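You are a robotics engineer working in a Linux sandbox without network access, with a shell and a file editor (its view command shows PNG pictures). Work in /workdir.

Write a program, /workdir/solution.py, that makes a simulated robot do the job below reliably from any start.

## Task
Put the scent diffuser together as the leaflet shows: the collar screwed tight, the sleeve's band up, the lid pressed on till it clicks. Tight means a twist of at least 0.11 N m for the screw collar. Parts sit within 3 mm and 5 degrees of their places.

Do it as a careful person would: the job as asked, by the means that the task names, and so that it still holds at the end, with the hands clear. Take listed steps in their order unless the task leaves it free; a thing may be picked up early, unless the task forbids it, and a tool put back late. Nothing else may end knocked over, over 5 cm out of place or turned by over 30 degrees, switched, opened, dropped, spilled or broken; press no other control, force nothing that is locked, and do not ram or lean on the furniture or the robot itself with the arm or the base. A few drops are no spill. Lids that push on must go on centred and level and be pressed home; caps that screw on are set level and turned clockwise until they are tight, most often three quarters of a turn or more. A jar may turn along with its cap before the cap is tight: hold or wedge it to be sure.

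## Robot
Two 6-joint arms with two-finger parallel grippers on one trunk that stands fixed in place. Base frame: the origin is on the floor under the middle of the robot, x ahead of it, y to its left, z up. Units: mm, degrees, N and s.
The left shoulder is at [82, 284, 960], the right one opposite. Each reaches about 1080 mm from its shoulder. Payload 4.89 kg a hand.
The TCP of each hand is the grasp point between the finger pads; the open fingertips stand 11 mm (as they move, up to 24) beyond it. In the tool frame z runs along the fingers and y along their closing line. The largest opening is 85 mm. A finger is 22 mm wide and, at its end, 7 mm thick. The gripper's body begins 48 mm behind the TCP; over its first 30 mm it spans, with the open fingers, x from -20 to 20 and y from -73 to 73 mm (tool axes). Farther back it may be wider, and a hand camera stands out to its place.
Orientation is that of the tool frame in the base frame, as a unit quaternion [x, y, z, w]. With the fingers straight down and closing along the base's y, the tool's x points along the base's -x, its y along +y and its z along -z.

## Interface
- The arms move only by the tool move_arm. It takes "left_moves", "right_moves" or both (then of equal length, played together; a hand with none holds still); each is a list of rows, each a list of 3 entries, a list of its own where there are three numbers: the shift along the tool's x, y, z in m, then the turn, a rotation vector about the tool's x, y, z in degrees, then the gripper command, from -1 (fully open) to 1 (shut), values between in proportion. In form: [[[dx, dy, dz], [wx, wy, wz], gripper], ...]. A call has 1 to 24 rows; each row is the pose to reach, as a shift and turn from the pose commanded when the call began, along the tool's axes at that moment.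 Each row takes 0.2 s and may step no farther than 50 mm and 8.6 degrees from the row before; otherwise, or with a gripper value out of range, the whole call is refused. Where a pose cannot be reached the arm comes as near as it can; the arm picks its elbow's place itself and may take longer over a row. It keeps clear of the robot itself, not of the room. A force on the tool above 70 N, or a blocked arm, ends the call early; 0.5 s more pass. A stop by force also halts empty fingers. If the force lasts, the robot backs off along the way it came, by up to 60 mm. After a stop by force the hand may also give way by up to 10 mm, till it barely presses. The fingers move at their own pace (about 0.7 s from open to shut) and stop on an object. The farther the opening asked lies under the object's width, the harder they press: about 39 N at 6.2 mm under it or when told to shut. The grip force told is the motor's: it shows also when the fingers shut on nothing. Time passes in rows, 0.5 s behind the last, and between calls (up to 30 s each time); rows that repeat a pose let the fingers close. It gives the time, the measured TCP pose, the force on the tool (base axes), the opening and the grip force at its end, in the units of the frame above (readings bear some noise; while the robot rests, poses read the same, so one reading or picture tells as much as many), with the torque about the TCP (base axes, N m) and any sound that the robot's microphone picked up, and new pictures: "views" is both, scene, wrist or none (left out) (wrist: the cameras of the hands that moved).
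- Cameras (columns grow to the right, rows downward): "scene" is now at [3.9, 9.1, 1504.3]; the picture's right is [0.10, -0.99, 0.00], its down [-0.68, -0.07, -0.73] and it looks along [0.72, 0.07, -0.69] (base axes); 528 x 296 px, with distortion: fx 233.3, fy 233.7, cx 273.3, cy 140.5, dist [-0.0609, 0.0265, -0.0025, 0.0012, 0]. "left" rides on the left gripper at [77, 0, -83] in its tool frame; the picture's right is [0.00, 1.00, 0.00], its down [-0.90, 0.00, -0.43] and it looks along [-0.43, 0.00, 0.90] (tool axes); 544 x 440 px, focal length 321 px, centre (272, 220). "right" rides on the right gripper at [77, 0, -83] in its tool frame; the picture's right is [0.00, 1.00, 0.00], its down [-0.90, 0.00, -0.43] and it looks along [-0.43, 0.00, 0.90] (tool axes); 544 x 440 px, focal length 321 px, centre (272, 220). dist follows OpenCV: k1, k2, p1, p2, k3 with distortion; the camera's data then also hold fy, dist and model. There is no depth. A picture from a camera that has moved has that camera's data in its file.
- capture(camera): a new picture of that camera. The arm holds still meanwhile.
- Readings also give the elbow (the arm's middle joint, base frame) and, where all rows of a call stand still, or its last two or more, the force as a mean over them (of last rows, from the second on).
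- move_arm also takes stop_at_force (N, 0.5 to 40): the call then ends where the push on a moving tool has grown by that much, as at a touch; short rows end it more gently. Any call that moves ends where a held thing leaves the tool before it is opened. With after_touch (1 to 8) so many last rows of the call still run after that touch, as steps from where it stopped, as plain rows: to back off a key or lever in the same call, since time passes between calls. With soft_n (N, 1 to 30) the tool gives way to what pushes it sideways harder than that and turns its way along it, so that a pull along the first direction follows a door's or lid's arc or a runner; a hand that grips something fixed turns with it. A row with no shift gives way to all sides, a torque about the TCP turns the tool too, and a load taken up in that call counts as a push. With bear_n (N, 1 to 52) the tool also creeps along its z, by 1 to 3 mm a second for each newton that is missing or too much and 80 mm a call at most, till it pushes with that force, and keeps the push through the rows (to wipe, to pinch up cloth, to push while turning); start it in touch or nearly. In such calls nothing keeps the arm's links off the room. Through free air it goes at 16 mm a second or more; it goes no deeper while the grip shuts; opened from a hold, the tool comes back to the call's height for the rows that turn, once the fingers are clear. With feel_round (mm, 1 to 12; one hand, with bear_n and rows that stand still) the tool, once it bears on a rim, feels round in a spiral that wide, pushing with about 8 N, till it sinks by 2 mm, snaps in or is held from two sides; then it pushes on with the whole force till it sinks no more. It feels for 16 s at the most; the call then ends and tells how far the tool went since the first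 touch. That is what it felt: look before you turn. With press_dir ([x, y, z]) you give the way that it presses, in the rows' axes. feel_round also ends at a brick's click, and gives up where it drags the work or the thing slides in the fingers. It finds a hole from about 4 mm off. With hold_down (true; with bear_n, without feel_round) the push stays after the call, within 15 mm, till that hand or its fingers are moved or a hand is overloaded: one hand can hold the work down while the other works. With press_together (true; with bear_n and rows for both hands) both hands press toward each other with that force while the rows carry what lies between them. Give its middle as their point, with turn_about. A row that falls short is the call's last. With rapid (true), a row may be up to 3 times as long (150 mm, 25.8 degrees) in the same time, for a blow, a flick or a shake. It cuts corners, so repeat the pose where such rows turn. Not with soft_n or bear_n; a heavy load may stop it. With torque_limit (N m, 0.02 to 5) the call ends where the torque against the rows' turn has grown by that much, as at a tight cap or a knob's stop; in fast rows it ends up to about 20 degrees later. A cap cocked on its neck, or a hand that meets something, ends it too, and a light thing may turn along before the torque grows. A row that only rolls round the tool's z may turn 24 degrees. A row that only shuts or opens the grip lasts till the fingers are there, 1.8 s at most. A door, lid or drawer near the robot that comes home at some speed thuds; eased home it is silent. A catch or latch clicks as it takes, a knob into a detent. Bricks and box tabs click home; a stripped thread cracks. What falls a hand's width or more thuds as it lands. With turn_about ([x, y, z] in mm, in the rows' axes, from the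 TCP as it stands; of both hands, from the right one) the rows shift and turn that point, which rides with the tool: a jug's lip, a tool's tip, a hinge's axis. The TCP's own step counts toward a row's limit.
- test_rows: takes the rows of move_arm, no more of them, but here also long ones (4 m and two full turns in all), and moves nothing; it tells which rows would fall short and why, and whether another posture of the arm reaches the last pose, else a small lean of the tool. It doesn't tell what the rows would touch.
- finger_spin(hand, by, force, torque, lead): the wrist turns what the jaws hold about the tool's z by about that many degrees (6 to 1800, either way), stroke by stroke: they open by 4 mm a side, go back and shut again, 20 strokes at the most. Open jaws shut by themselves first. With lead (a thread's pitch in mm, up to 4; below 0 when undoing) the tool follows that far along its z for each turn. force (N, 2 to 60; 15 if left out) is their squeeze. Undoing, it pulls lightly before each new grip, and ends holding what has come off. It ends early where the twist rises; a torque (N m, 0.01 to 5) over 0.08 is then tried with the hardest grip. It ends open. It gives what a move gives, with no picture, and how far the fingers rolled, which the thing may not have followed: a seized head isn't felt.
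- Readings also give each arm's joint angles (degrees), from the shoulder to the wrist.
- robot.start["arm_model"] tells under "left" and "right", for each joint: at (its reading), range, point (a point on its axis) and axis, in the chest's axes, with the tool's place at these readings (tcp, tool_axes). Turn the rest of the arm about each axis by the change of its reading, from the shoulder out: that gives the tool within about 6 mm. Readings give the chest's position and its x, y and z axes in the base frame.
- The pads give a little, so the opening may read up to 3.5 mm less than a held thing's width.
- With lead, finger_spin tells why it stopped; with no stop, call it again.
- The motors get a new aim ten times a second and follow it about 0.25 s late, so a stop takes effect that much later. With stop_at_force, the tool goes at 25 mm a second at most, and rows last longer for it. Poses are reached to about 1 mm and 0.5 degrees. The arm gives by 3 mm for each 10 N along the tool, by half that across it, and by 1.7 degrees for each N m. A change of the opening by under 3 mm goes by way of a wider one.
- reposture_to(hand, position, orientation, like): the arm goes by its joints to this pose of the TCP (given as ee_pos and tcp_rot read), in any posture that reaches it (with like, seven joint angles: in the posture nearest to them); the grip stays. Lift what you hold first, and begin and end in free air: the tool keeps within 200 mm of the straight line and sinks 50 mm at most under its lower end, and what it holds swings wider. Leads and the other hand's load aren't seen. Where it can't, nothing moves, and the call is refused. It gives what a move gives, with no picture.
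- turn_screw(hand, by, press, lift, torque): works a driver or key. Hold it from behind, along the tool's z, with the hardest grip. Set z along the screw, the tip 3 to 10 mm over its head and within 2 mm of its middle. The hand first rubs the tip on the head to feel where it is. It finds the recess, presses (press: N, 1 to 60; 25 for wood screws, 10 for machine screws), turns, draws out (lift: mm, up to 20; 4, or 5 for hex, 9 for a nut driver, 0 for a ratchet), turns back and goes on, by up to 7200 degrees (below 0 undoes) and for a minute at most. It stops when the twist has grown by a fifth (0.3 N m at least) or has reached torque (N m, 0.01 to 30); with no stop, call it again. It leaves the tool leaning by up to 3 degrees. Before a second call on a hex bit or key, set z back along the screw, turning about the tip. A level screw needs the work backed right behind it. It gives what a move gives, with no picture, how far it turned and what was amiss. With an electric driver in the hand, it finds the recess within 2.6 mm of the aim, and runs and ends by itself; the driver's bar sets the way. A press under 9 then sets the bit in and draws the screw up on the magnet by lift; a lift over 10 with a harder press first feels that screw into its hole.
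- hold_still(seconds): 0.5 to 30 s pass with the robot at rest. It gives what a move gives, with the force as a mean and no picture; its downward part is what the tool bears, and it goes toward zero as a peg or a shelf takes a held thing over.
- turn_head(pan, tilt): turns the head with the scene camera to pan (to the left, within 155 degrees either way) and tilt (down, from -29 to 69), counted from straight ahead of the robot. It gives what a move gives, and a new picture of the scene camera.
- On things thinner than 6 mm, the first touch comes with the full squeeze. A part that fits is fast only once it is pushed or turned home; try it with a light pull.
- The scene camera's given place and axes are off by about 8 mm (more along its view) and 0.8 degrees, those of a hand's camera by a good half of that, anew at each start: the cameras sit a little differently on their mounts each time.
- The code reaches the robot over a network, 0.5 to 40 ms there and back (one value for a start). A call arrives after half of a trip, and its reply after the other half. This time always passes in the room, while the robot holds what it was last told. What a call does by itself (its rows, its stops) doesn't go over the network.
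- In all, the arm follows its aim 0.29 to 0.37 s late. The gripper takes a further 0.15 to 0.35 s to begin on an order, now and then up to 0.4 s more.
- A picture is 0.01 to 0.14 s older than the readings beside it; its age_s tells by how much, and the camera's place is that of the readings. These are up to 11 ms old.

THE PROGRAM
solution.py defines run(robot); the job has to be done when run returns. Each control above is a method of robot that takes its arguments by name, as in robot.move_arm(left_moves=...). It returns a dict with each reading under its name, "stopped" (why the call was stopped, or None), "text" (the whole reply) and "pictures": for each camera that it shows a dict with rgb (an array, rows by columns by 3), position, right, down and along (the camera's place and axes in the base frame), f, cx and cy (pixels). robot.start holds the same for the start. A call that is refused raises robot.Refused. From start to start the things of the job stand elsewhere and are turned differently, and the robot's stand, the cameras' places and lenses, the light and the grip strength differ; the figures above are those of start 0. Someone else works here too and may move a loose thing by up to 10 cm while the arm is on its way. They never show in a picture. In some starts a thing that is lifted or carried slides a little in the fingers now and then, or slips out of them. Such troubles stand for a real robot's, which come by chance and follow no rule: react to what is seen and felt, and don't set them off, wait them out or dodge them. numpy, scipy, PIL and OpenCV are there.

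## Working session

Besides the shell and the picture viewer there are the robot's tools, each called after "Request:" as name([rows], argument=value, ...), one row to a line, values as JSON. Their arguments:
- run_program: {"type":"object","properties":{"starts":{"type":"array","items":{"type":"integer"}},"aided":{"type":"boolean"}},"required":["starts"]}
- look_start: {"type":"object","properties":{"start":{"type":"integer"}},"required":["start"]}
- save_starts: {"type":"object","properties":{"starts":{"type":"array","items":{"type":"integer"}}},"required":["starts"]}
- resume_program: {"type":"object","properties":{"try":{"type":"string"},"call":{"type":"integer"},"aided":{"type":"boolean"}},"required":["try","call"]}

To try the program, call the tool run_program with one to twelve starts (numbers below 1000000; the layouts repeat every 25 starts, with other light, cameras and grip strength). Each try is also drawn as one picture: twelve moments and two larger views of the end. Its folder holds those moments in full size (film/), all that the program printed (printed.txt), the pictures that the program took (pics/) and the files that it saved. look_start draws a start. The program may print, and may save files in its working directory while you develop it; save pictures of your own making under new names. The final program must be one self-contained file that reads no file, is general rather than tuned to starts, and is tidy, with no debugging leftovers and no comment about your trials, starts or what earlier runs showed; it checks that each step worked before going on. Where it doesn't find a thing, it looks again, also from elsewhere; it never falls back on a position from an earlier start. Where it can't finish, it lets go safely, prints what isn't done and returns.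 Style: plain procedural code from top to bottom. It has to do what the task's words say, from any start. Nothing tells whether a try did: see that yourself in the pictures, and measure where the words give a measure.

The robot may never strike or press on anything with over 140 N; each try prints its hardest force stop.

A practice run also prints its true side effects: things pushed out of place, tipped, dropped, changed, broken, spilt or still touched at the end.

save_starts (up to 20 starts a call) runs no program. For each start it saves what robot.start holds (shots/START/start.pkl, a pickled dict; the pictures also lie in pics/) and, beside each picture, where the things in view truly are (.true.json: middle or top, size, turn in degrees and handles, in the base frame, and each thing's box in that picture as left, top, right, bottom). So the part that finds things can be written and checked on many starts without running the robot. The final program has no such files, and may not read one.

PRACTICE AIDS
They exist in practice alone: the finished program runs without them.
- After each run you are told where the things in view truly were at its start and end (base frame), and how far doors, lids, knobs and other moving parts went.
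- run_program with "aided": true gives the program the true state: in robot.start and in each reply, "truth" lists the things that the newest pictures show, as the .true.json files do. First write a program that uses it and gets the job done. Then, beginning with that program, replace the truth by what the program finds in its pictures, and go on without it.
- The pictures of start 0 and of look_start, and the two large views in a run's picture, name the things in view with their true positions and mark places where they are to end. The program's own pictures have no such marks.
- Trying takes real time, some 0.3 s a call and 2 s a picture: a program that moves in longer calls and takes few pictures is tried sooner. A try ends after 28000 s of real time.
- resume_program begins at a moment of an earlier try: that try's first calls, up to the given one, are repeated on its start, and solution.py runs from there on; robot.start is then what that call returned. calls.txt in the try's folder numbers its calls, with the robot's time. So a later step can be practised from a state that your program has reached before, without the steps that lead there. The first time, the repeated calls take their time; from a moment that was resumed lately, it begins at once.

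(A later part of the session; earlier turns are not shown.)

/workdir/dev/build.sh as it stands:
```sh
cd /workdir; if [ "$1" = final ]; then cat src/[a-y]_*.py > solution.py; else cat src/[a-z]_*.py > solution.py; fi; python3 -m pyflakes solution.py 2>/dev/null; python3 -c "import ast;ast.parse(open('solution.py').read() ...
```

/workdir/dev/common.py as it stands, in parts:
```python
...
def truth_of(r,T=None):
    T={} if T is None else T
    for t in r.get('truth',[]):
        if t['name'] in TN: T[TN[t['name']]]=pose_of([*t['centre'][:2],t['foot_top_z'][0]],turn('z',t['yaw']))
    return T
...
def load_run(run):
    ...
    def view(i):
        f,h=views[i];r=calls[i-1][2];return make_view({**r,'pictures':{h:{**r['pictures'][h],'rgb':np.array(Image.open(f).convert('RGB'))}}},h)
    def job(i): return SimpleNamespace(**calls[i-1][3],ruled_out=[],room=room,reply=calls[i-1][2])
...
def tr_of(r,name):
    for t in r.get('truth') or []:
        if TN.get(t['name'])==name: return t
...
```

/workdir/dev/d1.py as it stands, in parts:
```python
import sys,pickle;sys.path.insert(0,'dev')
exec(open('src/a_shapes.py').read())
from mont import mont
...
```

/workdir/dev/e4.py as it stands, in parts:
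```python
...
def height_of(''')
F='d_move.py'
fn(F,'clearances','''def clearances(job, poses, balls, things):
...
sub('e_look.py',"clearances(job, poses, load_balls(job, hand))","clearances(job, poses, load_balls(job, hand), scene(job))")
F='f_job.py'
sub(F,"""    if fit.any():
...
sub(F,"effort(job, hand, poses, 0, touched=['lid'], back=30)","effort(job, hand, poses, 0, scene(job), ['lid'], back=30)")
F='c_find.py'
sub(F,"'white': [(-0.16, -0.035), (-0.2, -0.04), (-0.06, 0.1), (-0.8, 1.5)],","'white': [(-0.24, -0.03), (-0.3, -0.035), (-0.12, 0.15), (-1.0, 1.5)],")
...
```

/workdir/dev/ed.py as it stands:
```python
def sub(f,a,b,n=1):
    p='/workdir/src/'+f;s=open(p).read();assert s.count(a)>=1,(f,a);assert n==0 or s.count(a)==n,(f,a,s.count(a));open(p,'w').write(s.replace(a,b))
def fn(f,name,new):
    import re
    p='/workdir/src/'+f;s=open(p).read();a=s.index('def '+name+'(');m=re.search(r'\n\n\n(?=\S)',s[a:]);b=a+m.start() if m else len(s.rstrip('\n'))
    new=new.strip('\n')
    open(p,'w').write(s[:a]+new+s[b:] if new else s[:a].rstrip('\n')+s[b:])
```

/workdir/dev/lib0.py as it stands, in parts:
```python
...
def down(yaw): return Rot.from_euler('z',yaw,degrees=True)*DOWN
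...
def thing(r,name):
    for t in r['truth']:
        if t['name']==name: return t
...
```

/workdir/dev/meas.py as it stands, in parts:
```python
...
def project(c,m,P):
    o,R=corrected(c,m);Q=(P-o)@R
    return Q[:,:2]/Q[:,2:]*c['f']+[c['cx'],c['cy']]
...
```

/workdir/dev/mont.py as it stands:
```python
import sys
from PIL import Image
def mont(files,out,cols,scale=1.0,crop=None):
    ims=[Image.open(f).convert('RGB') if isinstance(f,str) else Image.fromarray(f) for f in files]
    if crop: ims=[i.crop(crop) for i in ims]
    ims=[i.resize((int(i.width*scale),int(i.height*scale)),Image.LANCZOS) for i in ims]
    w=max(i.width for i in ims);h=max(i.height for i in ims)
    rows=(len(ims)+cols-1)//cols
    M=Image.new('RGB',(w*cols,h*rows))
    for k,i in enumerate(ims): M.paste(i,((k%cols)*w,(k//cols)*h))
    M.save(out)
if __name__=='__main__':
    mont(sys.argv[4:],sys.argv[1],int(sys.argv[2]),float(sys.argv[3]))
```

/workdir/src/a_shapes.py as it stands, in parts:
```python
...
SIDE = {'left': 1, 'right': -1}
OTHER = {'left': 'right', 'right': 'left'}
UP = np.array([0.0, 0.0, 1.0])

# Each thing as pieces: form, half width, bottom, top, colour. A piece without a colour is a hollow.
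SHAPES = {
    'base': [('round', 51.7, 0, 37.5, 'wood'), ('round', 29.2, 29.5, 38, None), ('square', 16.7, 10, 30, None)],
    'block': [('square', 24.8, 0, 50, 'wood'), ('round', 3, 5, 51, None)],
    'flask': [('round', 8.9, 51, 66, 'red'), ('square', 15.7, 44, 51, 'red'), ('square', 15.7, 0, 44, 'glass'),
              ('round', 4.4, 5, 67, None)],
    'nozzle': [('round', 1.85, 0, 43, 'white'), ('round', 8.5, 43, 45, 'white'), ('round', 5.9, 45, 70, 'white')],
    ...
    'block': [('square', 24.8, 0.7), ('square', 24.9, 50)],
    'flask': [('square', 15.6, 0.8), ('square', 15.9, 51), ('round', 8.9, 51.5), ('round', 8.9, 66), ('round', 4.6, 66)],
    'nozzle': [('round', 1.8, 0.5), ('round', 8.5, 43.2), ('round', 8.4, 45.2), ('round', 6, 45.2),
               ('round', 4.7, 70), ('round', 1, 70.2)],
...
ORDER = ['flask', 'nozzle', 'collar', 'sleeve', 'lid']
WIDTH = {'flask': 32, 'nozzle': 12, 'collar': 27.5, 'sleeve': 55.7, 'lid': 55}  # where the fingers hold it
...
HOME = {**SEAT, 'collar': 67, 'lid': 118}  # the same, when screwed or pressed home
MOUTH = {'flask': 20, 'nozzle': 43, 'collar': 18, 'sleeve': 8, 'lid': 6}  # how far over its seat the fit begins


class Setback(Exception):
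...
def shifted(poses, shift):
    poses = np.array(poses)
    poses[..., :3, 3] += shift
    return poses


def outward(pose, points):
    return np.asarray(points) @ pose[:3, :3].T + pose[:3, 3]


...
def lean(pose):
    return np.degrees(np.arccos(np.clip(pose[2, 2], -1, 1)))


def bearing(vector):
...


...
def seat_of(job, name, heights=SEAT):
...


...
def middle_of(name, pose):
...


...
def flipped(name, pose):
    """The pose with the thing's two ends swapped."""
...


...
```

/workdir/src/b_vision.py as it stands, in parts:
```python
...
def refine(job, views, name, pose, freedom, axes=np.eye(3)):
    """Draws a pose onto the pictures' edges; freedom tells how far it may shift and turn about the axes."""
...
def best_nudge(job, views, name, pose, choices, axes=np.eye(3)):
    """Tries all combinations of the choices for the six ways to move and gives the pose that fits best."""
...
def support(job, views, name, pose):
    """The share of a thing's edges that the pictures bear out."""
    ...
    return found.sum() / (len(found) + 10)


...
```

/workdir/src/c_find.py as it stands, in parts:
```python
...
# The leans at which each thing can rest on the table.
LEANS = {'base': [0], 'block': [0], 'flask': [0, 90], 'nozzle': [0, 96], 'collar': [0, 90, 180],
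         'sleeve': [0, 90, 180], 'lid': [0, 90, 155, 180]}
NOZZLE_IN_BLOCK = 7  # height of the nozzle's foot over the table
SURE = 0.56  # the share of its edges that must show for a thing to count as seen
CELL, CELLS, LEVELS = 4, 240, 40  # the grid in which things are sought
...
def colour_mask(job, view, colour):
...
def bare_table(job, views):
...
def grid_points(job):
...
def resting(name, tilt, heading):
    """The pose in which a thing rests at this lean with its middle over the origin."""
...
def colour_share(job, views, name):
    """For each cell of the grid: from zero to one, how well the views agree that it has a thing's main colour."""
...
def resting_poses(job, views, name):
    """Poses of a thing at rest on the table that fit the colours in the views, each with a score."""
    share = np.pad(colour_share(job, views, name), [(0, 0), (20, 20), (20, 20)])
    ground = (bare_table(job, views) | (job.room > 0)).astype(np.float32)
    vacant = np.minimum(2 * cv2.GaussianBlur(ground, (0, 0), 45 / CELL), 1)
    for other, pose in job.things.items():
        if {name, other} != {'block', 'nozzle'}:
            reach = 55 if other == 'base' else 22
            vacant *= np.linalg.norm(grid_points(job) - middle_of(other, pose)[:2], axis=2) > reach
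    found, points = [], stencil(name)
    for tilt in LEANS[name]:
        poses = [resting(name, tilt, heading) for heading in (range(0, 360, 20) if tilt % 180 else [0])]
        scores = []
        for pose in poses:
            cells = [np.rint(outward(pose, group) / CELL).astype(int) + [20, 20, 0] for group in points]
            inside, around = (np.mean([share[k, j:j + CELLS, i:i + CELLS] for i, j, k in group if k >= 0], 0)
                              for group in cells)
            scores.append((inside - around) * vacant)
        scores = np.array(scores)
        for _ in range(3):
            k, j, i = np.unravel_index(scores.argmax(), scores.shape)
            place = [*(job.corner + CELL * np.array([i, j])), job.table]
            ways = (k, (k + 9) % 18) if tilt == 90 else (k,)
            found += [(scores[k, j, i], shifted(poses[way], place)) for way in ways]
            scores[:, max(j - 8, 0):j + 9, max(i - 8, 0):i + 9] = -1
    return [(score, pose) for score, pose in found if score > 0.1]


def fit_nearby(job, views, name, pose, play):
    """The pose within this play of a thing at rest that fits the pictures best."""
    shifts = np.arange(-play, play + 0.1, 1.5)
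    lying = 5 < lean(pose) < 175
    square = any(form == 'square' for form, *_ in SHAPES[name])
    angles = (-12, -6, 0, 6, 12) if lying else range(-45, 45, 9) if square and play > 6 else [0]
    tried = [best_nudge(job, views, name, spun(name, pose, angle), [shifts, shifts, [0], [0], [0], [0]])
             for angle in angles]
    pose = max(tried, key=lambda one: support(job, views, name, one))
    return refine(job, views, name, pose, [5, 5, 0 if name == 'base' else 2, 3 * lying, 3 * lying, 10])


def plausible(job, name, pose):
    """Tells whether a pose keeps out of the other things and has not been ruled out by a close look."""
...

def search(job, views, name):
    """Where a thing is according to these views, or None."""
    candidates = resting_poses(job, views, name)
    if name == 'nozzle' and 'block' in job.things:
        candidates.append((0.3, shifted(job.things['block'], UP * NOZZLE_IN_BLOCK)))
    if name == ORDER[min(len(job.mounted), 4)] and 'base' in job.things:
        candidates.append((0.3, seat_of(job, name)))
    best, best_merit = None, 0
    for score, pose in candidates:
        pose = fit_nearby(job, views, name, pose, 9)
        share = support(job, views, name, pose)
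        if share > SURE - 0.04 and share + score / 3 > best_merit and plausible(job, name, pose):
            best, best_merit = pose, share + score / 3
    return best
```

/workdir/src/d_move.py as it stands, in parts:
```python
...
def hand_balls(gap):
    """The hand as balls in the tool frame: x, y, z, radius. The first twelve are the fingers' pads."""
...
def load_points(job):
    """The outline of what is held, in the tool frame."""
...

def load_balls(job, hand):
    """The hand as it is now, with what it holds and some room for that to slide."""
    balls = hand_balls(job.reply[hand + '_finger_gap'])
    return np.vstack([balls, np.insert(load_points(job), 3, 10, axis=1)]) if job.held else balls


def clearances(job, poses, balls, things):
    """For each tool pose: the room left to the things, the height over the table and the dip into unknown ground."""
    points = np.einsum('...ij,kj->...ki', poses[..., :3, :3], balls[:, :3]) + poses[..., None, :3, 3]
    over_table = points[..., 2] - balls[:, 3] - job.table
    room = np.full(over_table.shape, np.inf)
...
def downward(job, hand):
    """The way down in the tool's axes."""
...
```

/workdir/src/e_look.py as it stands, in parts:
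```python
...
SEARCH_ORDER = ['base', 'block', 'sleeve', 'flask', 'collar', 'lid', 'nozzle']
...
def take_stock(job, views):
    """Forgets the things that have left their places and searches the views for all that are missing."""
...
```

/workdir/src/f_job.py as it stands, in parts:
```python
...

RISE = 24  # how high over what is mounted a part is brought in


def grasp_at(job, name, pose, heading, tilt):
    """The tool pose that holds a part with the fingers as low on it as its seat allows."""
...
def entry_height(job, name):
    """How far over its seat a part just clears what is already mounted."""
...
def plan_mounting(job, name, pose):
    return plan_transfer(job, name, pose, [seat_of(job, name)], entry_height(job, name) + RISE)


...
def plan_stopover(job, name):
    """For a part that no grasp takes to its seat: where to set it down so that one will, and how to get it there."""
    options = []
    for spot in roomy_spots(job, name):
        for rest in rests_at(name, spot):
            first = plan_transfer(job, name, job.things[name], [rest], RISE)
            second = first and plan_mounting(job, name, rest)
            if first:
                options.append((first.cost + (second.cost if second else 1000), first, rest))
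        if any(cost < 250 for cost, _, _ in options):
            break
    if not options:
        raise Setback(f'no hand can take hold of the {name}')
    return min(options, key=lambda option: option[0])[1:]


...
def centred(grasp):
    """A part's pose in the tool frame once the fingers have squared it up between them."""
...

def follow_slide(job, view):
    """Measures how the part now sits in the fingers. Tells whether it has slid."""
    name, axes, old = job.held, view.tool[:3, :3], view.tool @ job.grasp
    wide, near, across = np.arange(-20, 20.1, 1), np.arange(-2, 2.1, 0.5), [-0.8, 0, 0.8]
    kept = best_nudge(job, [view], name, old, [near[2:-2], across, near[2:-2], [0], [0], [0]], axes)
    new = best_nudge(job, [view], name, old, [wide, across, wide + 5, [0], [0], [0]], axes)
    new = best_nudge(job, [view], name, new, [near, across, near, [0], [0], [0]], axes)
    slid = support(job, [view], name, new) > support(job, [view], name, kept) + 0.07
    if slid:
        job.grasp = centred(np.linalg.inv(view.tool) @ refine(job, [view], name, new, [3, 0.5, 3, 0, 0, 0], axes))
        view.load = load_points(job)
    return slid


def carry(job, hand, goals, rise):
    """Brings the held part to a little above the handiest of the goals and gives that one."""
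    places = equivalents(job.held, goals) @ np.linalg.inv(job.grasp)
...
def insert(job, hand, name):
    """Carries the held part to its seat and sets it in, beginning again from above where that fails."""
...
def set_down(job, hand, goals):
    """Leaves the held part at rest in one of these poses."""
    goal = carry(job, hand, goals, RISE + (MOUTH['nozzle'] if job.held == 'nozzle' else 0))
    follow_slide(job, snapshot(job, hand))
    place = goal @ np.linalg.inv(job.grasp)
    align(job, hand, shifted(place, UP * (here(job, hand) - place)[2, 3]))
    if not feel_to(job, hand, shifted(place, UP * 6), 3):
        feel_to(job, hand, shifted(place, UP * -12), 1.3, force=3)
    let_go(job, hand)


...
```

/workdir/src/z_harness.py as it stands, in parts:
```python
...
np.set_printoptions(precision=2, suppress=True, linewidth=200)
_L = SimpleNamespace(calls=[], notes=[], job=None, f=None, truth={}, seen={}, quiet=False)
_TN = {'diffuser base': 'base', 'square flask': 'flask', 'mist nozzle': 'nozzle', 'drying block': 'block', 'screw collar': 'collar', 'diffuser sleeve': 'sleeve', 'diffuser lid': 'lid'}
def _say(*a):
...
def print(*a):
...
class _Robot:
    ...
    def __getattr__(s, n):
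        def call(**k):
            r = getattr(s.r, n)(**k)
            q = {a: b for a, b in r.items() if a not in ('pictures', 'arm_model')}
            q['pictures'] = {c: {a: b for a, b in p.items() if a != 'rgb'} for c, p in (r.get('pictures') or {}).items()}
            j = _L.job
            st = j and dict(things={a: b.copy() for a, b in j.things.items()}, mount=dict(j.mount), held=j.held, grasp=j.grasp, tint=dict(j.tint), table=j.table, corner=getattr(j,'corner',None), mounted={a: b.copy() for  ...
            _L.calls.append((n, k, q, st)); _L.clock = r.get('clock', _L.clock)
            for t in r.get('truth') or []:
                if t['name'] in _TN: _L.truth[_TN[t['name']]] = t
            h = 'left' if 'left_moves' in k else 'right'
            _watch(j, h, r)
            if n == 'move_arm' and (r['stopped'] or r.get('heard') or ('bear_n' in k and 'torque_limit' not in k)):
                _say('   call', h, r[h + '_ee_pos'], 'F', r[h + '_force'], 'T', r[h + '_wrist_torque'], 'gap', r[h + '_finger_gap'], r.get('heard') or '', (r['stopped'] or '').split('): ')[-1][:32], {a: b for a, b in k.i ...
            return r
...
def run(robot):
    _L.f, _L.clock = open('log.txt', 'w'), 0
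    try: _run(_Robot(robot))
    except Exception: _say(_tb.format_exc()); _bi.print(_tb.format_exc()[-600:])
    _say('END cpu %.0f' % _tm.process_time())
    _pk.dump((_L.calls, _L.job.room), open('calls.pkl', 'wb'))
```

```bash
cd /workdir && cat > dev/tmp.py <<'EOF'
exec(open('dev/common.py').read())
R=load_run('023_start43');allv=[i for i in sorted(R.views) if 65<i<=140];print(allv)
for idx in (allv[:5],allv[5:10],allv[10:15]):
    V=[R.view(i) for i in idx];job=R.job(idx[-1]);job.things.pop('flask',None)
    t=[tr_of(R.calls[i-1][2],'flask') for i in idx];t=[x for x in t if x][-1];print({k:t[k] for k in ('centre','tilt','yaw')})
    for score,pose in resting_poses(job,V,'flask'):
        t0=time.time();p=fit_nearby(job,V,'flask',pose,9)
        print('%.2f'%score,'lean %.0f'%lean(pose),bearing(pose[:,2]).round(),middle_of('flask',pose).round(1),middle_of('flask',p).round(1),bearing(p[:,2]).round(),'%.2f'%support(job,V,'flask',p),'%.1fs'%(time.time()-t0))
idx=allv[:5];V=[R.view(i) for i in idx];job=R.job(idx[-1])
ims=[]
for v in V:
    o=(project(job,v,np.array(t['centre'],float))-45).astype(int)
    m=colour_mask(job,v,'red')
    a=np.array(Image.fromarray(v.rgb).crop((*o,*(o+90))).resize((270,270),Image.BICUBIC));b=np.array(Image.fromarray((m*255).astype(np.uint8)).convert('RGB').crop((*o,*(o+90))).resize((270,270),Image.NEAREST))
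    ims.append(np.vstack([a[::-1,::-1],b[::-1,::-1]]))
mont(ims,'dev/o.png',5)
EOF
python3 dev/tmp.py
```

```text
[70, 73, 75, 77, 80, 87, 89, 93, 95, 97, 101, 104, 107, 110, 112, 116, 118, 120, 122, 124, 127, 129, 131]
{'centre': [782.0, 90.0, 756.0], 'tilt': 90, 'yaw': -26.0}
0.29 lean 0 0.0 [1373.5   37.3  772.4] [1367.5   42.9  772.4] 74.0 0.50 0.4s
0.28 lean 0 0.0 [1337.5   13.3  772.4] [1348.7   16.9  772.6] 51.0 0.46 0.3s
0.27 lean 0 0.0 [1409.5   61.3  772.4] [1423.1   59.1  772.2] 83.0 0.53 0.3s
0.48 lean 90 20.0 [781.5 101.3 755.4] [781.2  92.8 756.4] 33.0 0.39 0.4s
0.48 lean 90 -160.0 [781.5 101.3 755.4] [784.5  92.4 756.2] -146.0 0.40 0.4s
0.47 lean 90 160.0 [817.5 101.3 755.4] [808.3  98.8 755.3] 161.0 0.26 0.5s
0.47 lean 90 -20.0 [817.5 101.3 755.4] [807.8  97.8 755.4] -24.0 0.30 0.4s
0.32 lean 90 40.0 [1461.5   29.3  755.4] [1466.5   30.9  756.8] 35.0 0.41 0.2s
0.32 lean 90 -140.0 [1461.5   29.3  755.4] [1466.4   27.3  756. ] -153.0 0.43 0.2s
{'centre': [782.0, 90.0, 756.0], 'tilt': 90, 'yaw': -26.0}
0.35 lean 0 0.0 [1393.5   69.3  772.4] [1397.2   69.5  773.6] 94.0 0.46 0.4s
0.30 lean 0 0.0 [1381.5   29.3  772.4] [1387.    30.   772.7] -44.0 0.53 0.4s
0.26 lean 0 0.0 [1341.5   13.3  772.4] [1352.4   15.3  772.3] -127.0 0.45 0.4s
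0.51 lean 90 20.0 [781.5 101.3 755.4] [781.2  93.  756.3] 33.0 0.38 0.4s
0.51 lean 90 -160.0 [781.5 101.3 755.4] [784.4  92.4 756.4] -146.0 0.40 0.4s
0.50 lean 90 160.0 [817.5 101.3 755.4] [808.   99.8 755.3] 164.0 0.27 0.5s
0.50 lean 90 -20.0 [817.5 101.3 755.4] [808.   97.9 755.4] -24.0 0.30 0.4s
0.33 lean 90 -80.0 [793.5 137.3 755.4] [794.4 128.6 754.8] -89.0 0.24 0.4s
0.33 lean 90 100.0 [793.5 137.3 755.4] [793.4 128.6 756.1] 82.0 0.24 0.4s
{'centre': [782.0, 90.0, 756.0], 'tilt': 90, 'yaw': -26.0}
0.33 lean 0 0.0 [1393.5   65.3  772.4] [1392.9   69.3  773.2] 97.0 0.46 0.3s
0.26 lean 0 0.0 [1377.5   29.3  772.4] [1386.3   29.7  772.6] -62.0 0.51 0.4s
0.26 lean 0 0.0 [1329.5   17.3  772.4] [1324.1   27.6  770.9] -95.0 0.44 0.4s
0.49 lean 90 20.0 [781.5 101.3 755.4] [782.9  92.7 756.9] 34.0 0.40 0.4s
0.49 lean 90 -160.0 [781.5 101.3 755.4] [785.   92.3 755.8] -147.0 0.40 0.4s
0.49 lean 90 160.0 [817.5 101.3 755.4] [808.6  95.8 756.2] 172.0 0.27 0.5s
0.49 lean 90 -20.0 [817.5 101.3 755.4] [808.   98.  755.4] -23.0 0.29 0.4s
0.38 lean 90 -140.0 [1465.5   29.3  755.4] [1473.3   22.2  755.9] -128.0 0.40 0.2s
0.38 lean 90 40.0 [1465.5   29.3  755.4] [1473.4   35.4  755.2] 27.0 0.39 0.2s
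```

View /workdir/dev/o.png

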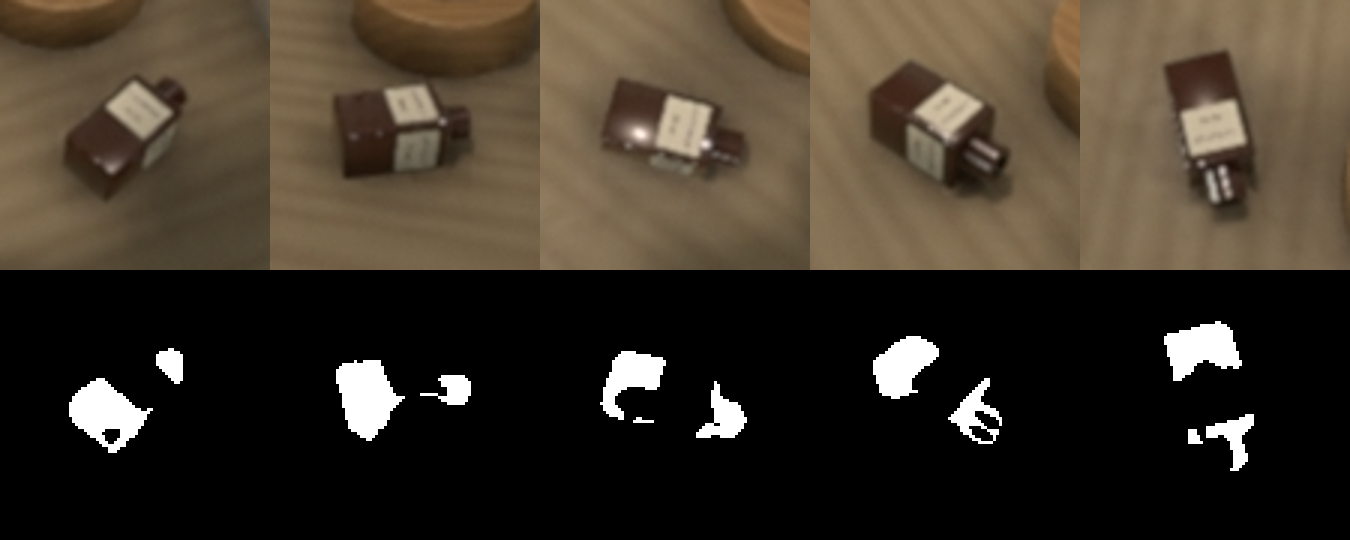

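```bash
cd /workdir && cat > dev/tmp.py <<'EOF'
exec(open('dev/common.py').read())
ims=[]
for run in sorted(glob.glob('runs/023_*'))+sorted(glob.glob('runs/018_*'))[1:5]:
    R=load_run(run[5:]);idx=sorted(R.views)[:10];job=R.job(sorted(R.views)[11]);v=R.view(idx[1])
    c=middle_of('flask',job.things['flask'])
    o=(project(job,v,c)-30).astype(int)
    m=colour_mask(job,v,'red')
    a=np.array(Image.fromarray(v.rgb).crop((*o,*(o+60))).resize((150,150),Image.BICUBIC));b=np.array(Image.fromarray((m*255).astype(np.uint8)).convert('RGB').crop((*o,*(o+60))).resize((150,150),Image.NEAREST))
    ims.append(np.vstack([a[::-1,::-1],b[::-1,::-1]]))
mont(ims,'dev/o.png',8)
EOF
python3 dev/tmp.py
```

```text
(no output)
```

View /workdir/dev/o.png

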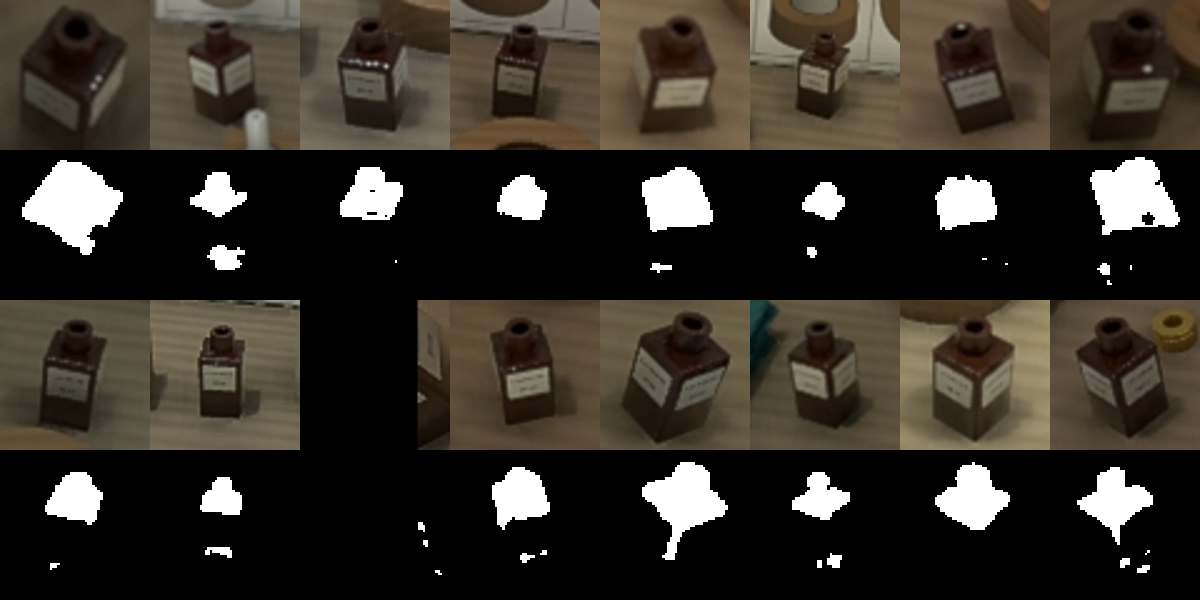

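```bash
cd /workdir && cat > dev/tmp.py <<'EOF'
import sys;sys.path.insert(0,'/workdir/dev')
from ed import *
sub('a_shapes.py',"""    'flask': [('round', 8.9, 51, 66, 'red'), ('square', 15.7, 44, 51, 'red'), ('square', 15.7, 0, 44, 'glass'),
              ('round', 4.4, 5, 67, None)],""","""    'flask': [('round', 8.9, 51, 66, 'red'), ('square', 15.7, 44, 51, 'red'), ('square', 15.7, 25, 44, 'white'),
              ('square', 15.7, 0, 25, 'glass'), ('round', 4.4, 5, 67, None)],""")
sub('a_shapes.py',"""    'flask': [('square', 15.6, 0.8), ('square', 15.9, 51), ('round', 8.9, 51.5), ('round', 8.9, 66), ('round', 4.6, 66)],""",
"""    'flask': [('square', 15.6, 0.8), ('square', 15.9, 51), ('round', 8.9, 51.5), ('round', 8.9, 66),
              ('round', 4.6, 66)],""")
sub('a_shapes.py',"""MOUTH = {'flask': 20, 'nozzle': 43, 'collar': 18, 'sleeve': 8, 'lid': 6}  # how far over its seat the fit begins
""","""MOUTH = {'flask': 20, 'nozzle': 43, 'collar': 18, 'sleeve': 8, 'lid': 6}  # how far over its seat the fit begins
RISE = {'flask': 24, 'nozzle': 24, 'collar': 24, 'sleeve': 52, 'lid': 24}  # room under it while it is carried
""")
fn('c_find.py','stencil','''
def stencil(name, tilt):
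    """Points within the pieces that have a thing's main colour, and points in a shell around the thing.

    Upright glass mirrors the table; it shows its colour only when it lies."""
    points = np.random.default_rng(0).uniform([-64, -64, -12], [64, 64, 108], (200000, 3))
    x, y, z = points.T
    inside, gap = False, np.inf
    for form, half, bottom, top, colour in SHAPES[name]:
        if colour and half > 3:
            beyond = np.maximum(np.hypot(x, y) - half, np.maximum(bottom - z, z - top))
            inside |= (beyond < -1) & (colour == SHAPES[name][0][4] or colour == 'glass' and tilt > 0)
            gap = np.minimum(gap, beyond - 0.2 * half * (form == 'square'))
    return points[inside][:100], points[(gap > 5) & (gap < 11)][:180]
''')
sub('c_find.py',"""    found, points = [], stencil(name)
    for tilt in LEANS[name]:
""","""    vacant *= np.linalg.norm(abs(grid_points(job)) - SHOULDER, axis=2) < 1000
    found = []
    for tilt in LEANS[name]:
        points = stencil(name, tilt)
""")
sub('a_shapes.py',"UP = np.array([0.0, 0.0, 1.0])\n","UP = np.array([0.0, 0.0, 1.0])\nSHOULDER = np.array([60, 286])  # the left one, seen from above\n")
fn('c_find.py','search','''
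def search(job, views, name):
    """Where a thing is according to these views, or None. Where they leave it open, it is taken to be upright."""
    candidates = resting_poses(job, views, name)
    if name == 'nozzle' and 'block' in job.things:
        candidates.append((0.3, shifted(job.things['block'], UP * NOZZLE_IN_BLOCK)))
    if name == ORDER[min(len(job.mounted), 4)] and 'base' in job.things:
        candidates.append((0.3, seat_of(job, name)))
    fits = [(score, fit_nearby(job, views, name, pose, 9)) for score, pose in candidates]
    if name in ('collar', 'sleeve'):
        fits += [(score, fit_nearby(job, views, name, flipped(name, pose), 1.5)) for score, pose in fits]
    best, best_merit = None, 0
    for score, pose in fits:
        share = support(job, views, name, pose)
        merit = share + score / 3 + 0.04 * (lean(pose) < 5)
        if share > SURE - 0.04 and merit > best_merit and plausible(job, name, pose):
            best, best_merit = pose, merit
    return best
''')
fn('d_move.py','load_balls','''
def load_balls(job, hand):
    """The hand as it is now, with what it holds and room for that to slide down."""
    balls = hand_balls(job.reply[hand + '_finger_gap'])
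    if not job.held:
        return balls
    points = load_points(job)
    slid = points + np.multiply(downward(job, hand), RISE[job.held] - 24)
    return np.vstack([balls, np.insert(np.vstack([points, slid]), 3, 10, axis=1)])
''')
sub('f_job.py',"""RISE = 24  # how high over what is mounted a part is brought in


""","")
sub('f_job.py',"entry_height(job, name) + RISE)","entry_height(job, name) + RISE[name])",0)
sub('f_job.py',"[rest], RISE)","[rest], RISE[name])")
sub('f_job.py',"goals, RISE + (MOUTH","goals, RISE[job.held] + (MOUTH")
sub('f_job.py',"""    if not options:
        raise""","""    if not options:
        job.ruled_out.append((name, job.things[name]))
        raise""")
fn('f_job.py','follow_slide','''
def follow_slide(job, view):
    """Measures how the part now sits in the fingers. Tells whether it has slid."""
    name, axes, old = job.held, view.tool[:3, :3], view.tool @ job.grasp
    wide, near, across = np.arange(-18, 18.1, 1), np.arange(-2, 2.1, 0.5), [-0.8, 0, 0.8]
    kept = best_nudge(job, [view], name, old, [near[2:-2], across, near[2:-2], [0], [0], [0]], axes)
    tried = [best_nudge(job, [view], name, shifted(old, -UP * drop), [wide, across, wide, [0], [0], [0]], axes)
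             for drop in range(4, RISE[name] - 5, 17)]
    tried = [best_nudge(job, [view], name, pose, [near, across, near, [0], [0], [0]], axes) for pose in tried]
    new = max(tried, key=lambda pose: support(job, [view], name, pose))
    slid = support(job, [view], name, new) > support(job, [view], name, kept) + 0.07
    if slid:
        job.grasp = centred(np.linalg.inv(view.tool) @ refine(job, [view], name, new, [3, 0.5, 3, 0, 0, 0], axes))
        view.load = load_points(job)
    return slid
''')
EOF
python3 dev/tmp.py && grep -n "286" src/*.py | cut -c1-150
cat > dev/t_slide.py <<'EOF'
exec(open('dev/common.py').read())
import copy
n=0;fa=0
for run in sorted(glob.glob('runs/'+sys.argv[1]+'*')):
    R=load_run(run[5:])
    for i in sorted(R.views):
        job=R.job(i)
        if not job.held: continue
        t=tr_of(R.calls[i-1][2],job.held)
        if not t: continue
        v=R.view(i);v.load=load_points(job);name=job.held
        e0=middle_of(name,v.tool@job.grasp)-t['centre'];s=follow_slide(job,v);e1=middle_of(name,v.tool@job.grasp)-t['centre'];n+=1
        if s or np.linalg.norm(e1)>3.5: print(run[5:],i,name,s,e0.round(1),e1.round(1),t['tilt'],'%.2f'%support(job,[v],name,v.tool@job.grasp))
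print(n)
EOF
python3 dev/t_slide.py 023
```

```text
src/a_shapes.py:17:SHOULDER = np.array([60, 286])  # the left one, seen from above
src/d_move.py:104:    inward_way = unit(np.r_[[60, 286 * SIDE[hand]] - pose[:2, 3], 0])
src/e_look.py:33:    middle = bearing(point - [60, 286 * SIDE[hand], 0])
023_start42 63 flask True [-0.3 -0.9  3.7] [ 0.4  0.3 -1.8] 1 0.73
023_start43 142 flask True [-1.  -0.2 -0.2] [ 2.4 -0.2 -1.5] 90 0.56
023_start43 381 sleeve True [-0.2  0.1  3.4] [-0.8 -0.2  0.9] 0 0.64
023_start44 204 sleeve True [-7.8 -7.9 34.7] [-2.8 -5.9 -3.3] 12 0.51
023_start44 208 sleeve False [-13.7  -9.2   7.3] [-13.7  -9.2   7.3] 11 0.42
023_start44 210 sleeve True [-16.2   3.1   9.2] [-10.6   1.    1.2] 10 0.60
023_start44 212 sleeve False [ -6.8 -15.5   9.7] [ -6.8 -15.5   9.7] 10 0.45
023_start44 214 sleeve True [-13.3  -9.6   9.3] [-7.7 -6.6  1.9] 10 0.53
023_start44 217 sleeve False [-8.8 -6.9  4.2] [-8.8 -6.9  4.2] 10 0.53
023_start44 223 sleeve False [-7.4 -6.6  4.5] [-7.4 -6.6  4.5] 8 0.52
023_start44 228 sleeve False [-3.5 -3.3  5.3] [-3.5 -3.3  5.3] 2 0.51
023_start44 230 sleeve False [-0.9 -4.5  4.5] [-0.9 -4.5  4.5] 3 0.62
023_start47 229 sleeve True [ 1.7  0.3 26.3] [ 0.8  0.1 -0.2] 1 0.76
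023_start47 261 lid True [-0.3 -0.4  4.7] [-0.2 -0.4 -0.4] 0 0.54
131
```

```bash
cd /workdir && cat > dev/tmp.py <<'EOF'
import sys;sys.path.insert(0,'/workdir/dev')
from ed import *
sub('a_shapes.py',"SHOULDER = np.array([60, 286])  # the left one, seen from above\n","SHOULDER = {'left': np.array([60, 286]), 'right': np.array([60, -286])}  # seen from above\n")
sub('c_find.py',"abs(grid_points(job)) - SHOULDER, axis","abs(grid_points(job)) - SHOULDER['left'], axis")
sub('d_move.py',"[60, 286 * SIDE[hand]] - pose[:2, 3]","SHOULDER[hand] - pose[:2, 3]")
sub('e_look.py',"point - [60, 286 * SIDE[hand], 0]","point[:2] - SHOULDER[hand]")
EOF
python3 dev/tmp.py
cat > dev/t_search.py <<'EOF'
exec(open('dev/common.py').read())
for run in sorted(glob.glob('runs/'+sys.argv[1]+'*')):
    R=load_run(run[5:]);idx=sorted(R.views)[:10];V=[R.view(i) for i in idx];job=R.job(idx[-1]+1)
    job.room=np.zeros((CELLS,CELLS));job.things={};T={}
    for i in idx: truth_of(R.calls[i-1][2],T)
    t0=time.time();take_stock(job,V)
    print(run[5:],'%.0fs'%(time.time()-t0),' '.join('%s %s'%(n[:2],'MISSING' if n not in job.things else '%.0f%s %.2f'%(np.linalg.norm(middle_of(n,job.things[n])-middle_of(n,T[n])),'' if lean(job.things[n])<3 else ' LEAN',support(job,V,n,job.things[n]))) for n in SEARCH_ORDER))
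R=load_run('023_start43');allv=[i for i in sorted(R.views) if 65<i<=140]
for idx in (allv[:5],allv[5:10],allv[10:15]):
    V=[R.view(i) for i in idx];job=R.job(idx[-1]);job.things.pop('flask',None)
    p=search(job,V,'flask');print(p is not None and (middle_of('flask',p),bearing(p[:,2]),support(job,V,'flask',p)))
EOF
python3 dev/t_search.py 023
```

```text
023_start29 38s ba 2 0.77 bl 3 0.58 sl 1 0.87 fl 3 0.78 co 2 0.89 li 3 0.67 no 2 0.73
023_start40 32s ba 1 0.79 bl 1 0.65 sl 3 0.87 fl 3 0.83 co 2 0.90 li 2 0.72 no 1 0.75
023_start41 34s ba 1 0.82 bl 1 0.73 sl 1 0.86 fl 1 0.80 co 0 0.90 li 1 0.76 no 1 0.73
023_start42 40s ba 1 0.82 bl 1 0.68 sl 1 0.85 fl 1 0.84 co 1 0.89 li 1 0.76 no 1 0.77
023_start43 33s ba 2 0.77 bl 3 0.62 sl 1 0.88 fl 2 0.80 co 1 0.80 li 1 0.69 no 2 0.72
023_start44 37s ba 2 0.80 bl 3 0.65 sl 2 0.89 fl 3 0.81 co 1 0.93 li 4 0.73 no 3 0.80
023_start45 37s ba 2 0.78 bl 3 0.65 sl 3 0.87 fl 4 0.80 co 5 0.81 li 3 0.74 no 3 0.76
023_start46 36s ba 2 0.76 bl 1 0.61 sl 1 0.88 fl 1 0.76 co 1 0.80 li 2 0.73 no 2 0.74
023_start47 36s ba 1 0.81 bl 1 0.71 sl 0 0.88 fl 1 0.84 co 1 0.87 li 0 0.80 no 1 0.84
023_start48 35s ba 2 0.83 bl 1 0.74 sl 1 0.85 fl 2 0.84 co 1 0.90 li 2 0.81 no 1 0.74
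023_start49 35s ba 2 0.79 bl 2 0.74 sl 1 0.82 fl 4 0.80 co 1 0.87 li 2 0.68 no 1 0.73
023_start50 33s ba 7 0.76 bl 5 0.65 sl 6 0.89 fl 5 0.82 co 5 0.88 li 6 0.72 no 5 0.74
(array([793.68, 113.31, 756.58]), np.float64(-112.61427935536447), np.float64(0.5316460833610249))
(array([793.66, 113.36, 756.95]), np.float64(-112.62834671951947), np.float64(0.5311128561815422))
(array([793.63, 113.3 , 756.93]), np.float64(-112.41757837556258), np.float64(0.5333719390051797))
```

```bash
cd /workdir && cat > dev/tmp.py <<'EOF'
exec(open('dev/common.py').read())
R=load_run('023_start43');allv=[i for i in sorted(R.views) if 65<i<=140]
idx=allv[:5]
V=[R.view(i) for i in idx];job=R.job(idx[-1]);job.things.pop('flask',None)
print(tr_of(R.calls[idx[-1]-1][2],'flask'))
for score,pose in resting_poses(job,V,'flask'):
    t0=time.time();p=fit_nearby(job,V,'flask',pose,9)
    print('%.2f'%score,'lean %.0f'%lean(pose),bearing(pose[:,2]).round(),middle_of('flask',pose).round(1),middle_of('flask',p).round(1),bearing(p[:,2]).round(),'%.2f'%support(job,V,'flask',p),'%.1fs'%(time.time()-t0))
for hd in (64,-116):
    p=fit_nearby(job,V,'flask',shifted(resting('flask',90,hd),[782,90,job.table]),3);print(hd,middle_of('flask',p),support(job,V,'flask',p))
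print({n:p[:3,3] for n,p in job.things.items()})
EOF
python3 dev/tmp.py
```

```text
{'name': 'square flask', 'centre': [782.0, 90.0, 756.0], 'size': [32.0, 32.0, 66.0], 'yaw': -26.0, 'tilt': 90, 'foot_top_z': [740.0, 772.0]}
0.11 lean 0 0.0 [789.5 109.3 772.4] [789.  104.  772.9] 155.0 0.43 0.8s
0.34 lean 90 80.0 [801.5 125.3 755.4] [794.1 115.8 755.9] 73.0 0.32 0.5s
0.34 lean 90 -100.0 [801.5 125.3 755.4] [793.7 113.3 756.6] -113.0 0.53 0.4s
0.29 lean 90 -80.0 [801.5  89.3 755.4] [792.1  99.6 755.7] -91.0 0.34 0.5s
0.29 lean 90 100.0 [801.5  89.3 755.4] [792.8  93.2 755. ] 109.0 0.34 0.5s
0.20 lean 90 180.0 [765.5 113.3 755.4] [775.3 104.3 756. ] -166.0 0.23 0.5s
0.20 lean 90 0.0 [765.5 113.3 755.4] [776.4 104.6 755.4] 15.0 0.32 0.5s
64 [781.08  85.51 756.04] 0.5449612387186642
-116 [782.67  89.56 756.15] 0.7703315574115844
{'base': array([850.57,  -1.03, 740.02]), 'block': array([1012.62,   39.63,  740.11]), 'sleeve': array([717.69, -23.26, 835.62]), 'collar': array([ 907.63, -151.27,  741.12]), 'lid': array([804.  , 219.07, 740.57]), 'nozzle': array([1012.13,   39.91,  747.83])}
```

```bash
cd /workdir && cat > dev/tmp.py <<'EOF'
import sys;sys.path.insert(0,'/workdir/dev')
from ed import *
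fn('c_find.py','resting_poses','''
def vacancy(job, views, name):
    """For each cell of the grid: from zero to one, whether a thing could have its middle there."""
    ground = (bare_table(job, views) | (job.room > 0)).astype(np.float32)
    vacant = np.minimum(2 * cv2.GaussianBlur(ground, (0, 0), 45 / CELL), 1)
    for other, pose in job.things.items():
        if {name, other} != {'block', 'nozzle'}:
            reach = 55 if other == 'base' else 22
            vacant *= np.linalg.norm(grid_points(job) - middle_of(other, pose)[:2], axis=2) > reach
    return vacant * (np.linalg.norm(abs(grid_points(job)) - SHOULDER['left'], axis=2) < 1000)


def resting_poses(job, views, name, tilt):
    """Poses of a thing at rest on the table at this lean that fit the colours in the views, each with a score."""
    share = np.pad(colour_share(job, views, name), [(0, 0), (20, 20), (20, 20)])
    poses = [resting(name, tilt, heading) for heading in (range(0, 360, 20) if tilt % 180 else [0])]
    points, spots, scores = stencil(name, tilt), grid_points(job).reshape(-1, 2), []
    for pose in poses:
        cells = [np.rint(outward(pose, group) / CELL).astype(int) + [20, 20, 0] for group in points]
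        inside, around = (np.mean([share[k, j:j + CELLS, i:i + CELLS] for i, j, k in group if k >= 0], 0)
                          for group in cells)
        scores.append((inside - around).ravel())
    scores = np.array(scores) * vacancy(job, views, name).ravel()
    found = []
    for _ in range(3):
        peak = scores.max(0)
        near = np.linalg.norm(spots - spots[peak.argmax()], axis=1) < (48 if tilt % 180 else 36)
        for pose, layer in zip(poses, scores * near):
            if layer.max() > max(0.1, peak.max() / 2):
                found.append((layer.max(), shifted(pose, [*spots[layer.argmax()], job.table])))
        scores[:, near] = -1
    return found
''')
sub('c_find.py',"(-12, -6, 0, 6, 12) if lying","(-8, 0, 8) if lying")
fn('c_find.py','search','''
def special_poses(job, name):
    """Where a thing may be other than on the table: in its block, or on its seat."""
    poses = []
    if name == 'nozzle' and 'block' in job.things:
        poses.append(shifted(job.things['block'], UP * NOZZLE_IN_BLOCK))
    if name == ORDER[min(len(job.mounted), 4)] and 'base' in job.things:
        poses.append(seat_of(job, name))
    return [(0.3, pose) for pose in poses]


def search(job, views, name):
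    """Where a thing is according to these views, or None. Where they leave it open, it is taken to be upright."""
    best, best_merit, best_share = None, 0, 0
    for tilt in LEANS[name]:
        if tilt % 180 and best_share > SURE + 0.1:
            break
        for score, rough in resting_poses(job, views, name, tilt) + ([] if tilt else special_poses(job, name)):
            fits = [fit_nearby(job, views, name, rough, 9)]
            if name in ('collar', 'sleeve') and tilt != 90:
                fits.append(fit_nearby(job, views, name, flipped(name, fits[0]), 1.5))
            for pose in fits:
                share = support(job, views, name, pose)
                merit = share + score / 3 + 0.04 * (lean(pose) < 5)
                if share > SURE - 0.04 and merit > best_merit and plausible(job, name, pose):
                    best, best_merit, best_share = pose, merit, share
    return best
''')
sub('c_find.py',"""LEANS = {'base': [0], 'block': [0], 'flask': [0, 90], 'nozzle': [0, 96], 'collar': [0, 90, 180],
         'sleeve': [0, 90, 180], 'lid': [0, 90, 155, 180]}""","""LEANS = {'base': [0], 'block': [0], 'flask': [0, 90], 'nozzle': [0, 96], 'collar': [0, 180, 90],
         'sleeve': [0, 180, 90], 'lid': [0, 180, 155, 90]}""")
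EOF
python3 dev/tmp.py; python3 dev/t_search.py 023_start4
```

```text
023_start40 19s ba 1 0.79 bl 1 0.65 sl 3 0.87 fl 3 0.83 co 2 0.90 li 2 0.72 no 1 0.75
023_start41 20s ba 1 0.82 bl 1 0.73 sl 1 0.86 fl 1 0.80 co 0 0.90 li 1 0.76 no 1 0.73
023_start42 20s ba 1 0.82 bl 1 0.68 sl 1 0.85 fl 1 0.84 co 1 0.89 li 1 0.76 no 1 0.77
023_start43 18s ba 2 0.77 bl 3 0.62 sl 1 0.88 fl 2 0.80 co 1 0.80 li 1 0.69 no 2 0.72
023_start44 20s ba 2 0.80 bl 3 0.65 sl 2 0.89 fl 3 0.81 co 1 0.93 li 4 0.73 no 3 0.80
023_start45 19s ba 2 0.78 bl 3 0.65 sl 3 0.87 fl 4 0.80 co 5 0.81 li 3 0.74 no 3 0.76
023_start46 20s ba 2 0.76 bl 1 0.61 sl 1 0.88 fl 1 0.76 co 1 0.80 li 2 0.73 no 2 0.74
023_start47 19s ba 1 0.81 bl 1 0.71 sl 0 0.88 fl 1 0.84 co 1 0.87 li 0 0.80 no 1 0.84
023_start48 19s ba 2 0.83 bl 1 0.74 sl 1 0.85 fl 2 0.84 co 1 0.90 li 2 0.81 no 1 0.74
023_start49 18s ba 2 0.79 bl 2 0.74 sl 1 0.82 fl 4 0.80 co 1 0.87 li 2 0.68 no 1 0.73
(array([782.64,  89.52, 756.15]), np.float64(-115.48625067771398), np.float64(0.7686895257477879))
(array([782.75,  89.48, 756.33]), np.float64(-115.31732124868199), np.float64(0.771183870126665))
(array([782.58,  89.46, 756.31]), np.float64(-116.13751444803142), np.float64(0.7826510618181742))
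```

```bash
cd /workdir && cat > dev/tmp.py <<'EOF'
import sys;sys.path.insert(0,'/workdir/dev')
from ed import *
sub('z_harness.py',"""            r = getattr(s.r, n)(**k)
""","""            if n == 'move_arm' and _L.job and _L.job.held in _L.drops:
                d = _L.drops[_L.job.held]; d[0] -= 1
                rows = k.get('left_moves') or k.get('right_moves')
                if d[0] <= 0 and len(rows) > 6:
                    i = int(2 + d[1] * (len(rows) - 5))
                    for row in rows[i:i + 2]: row[2] = 1 - 2 * (WIDTH[_L.job.held] + 9) / 85
                    _say('INJECT', _L.job.held, 'row', i, 'of', len(rows), 'call', d[2]); del _L.drops[_L.job.held]
            r = getattr(s.r, n)(**k)
""")
sub('z_harness.py',"""    _L.f, _L.clock = open('log.txt', 'w'), 0
""","""    _L.f, _L.clock = open('log.txt', 'w'), 0
    g = np.random.default_rng(int(abs(sum(robot.start['left_ee_pos']) * 10)) + _SEED)
    _L.drops = {n: [c, g.uniform(), c] for n in _DROPS for c in [g.choice([1, 1, 2])]}
""")
sub('z_harness.py',"_L = SimpleNamespace(calls","_DROPS, _SEED = ['flask', 'nozzle', 'collar', 'lid', 'sleeve'], 0\n_L = SimpleNamespace(calls")
EOF
python3 dev/tmp.py; sh dev/build.sh
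```

```text
1479 solution.py
```

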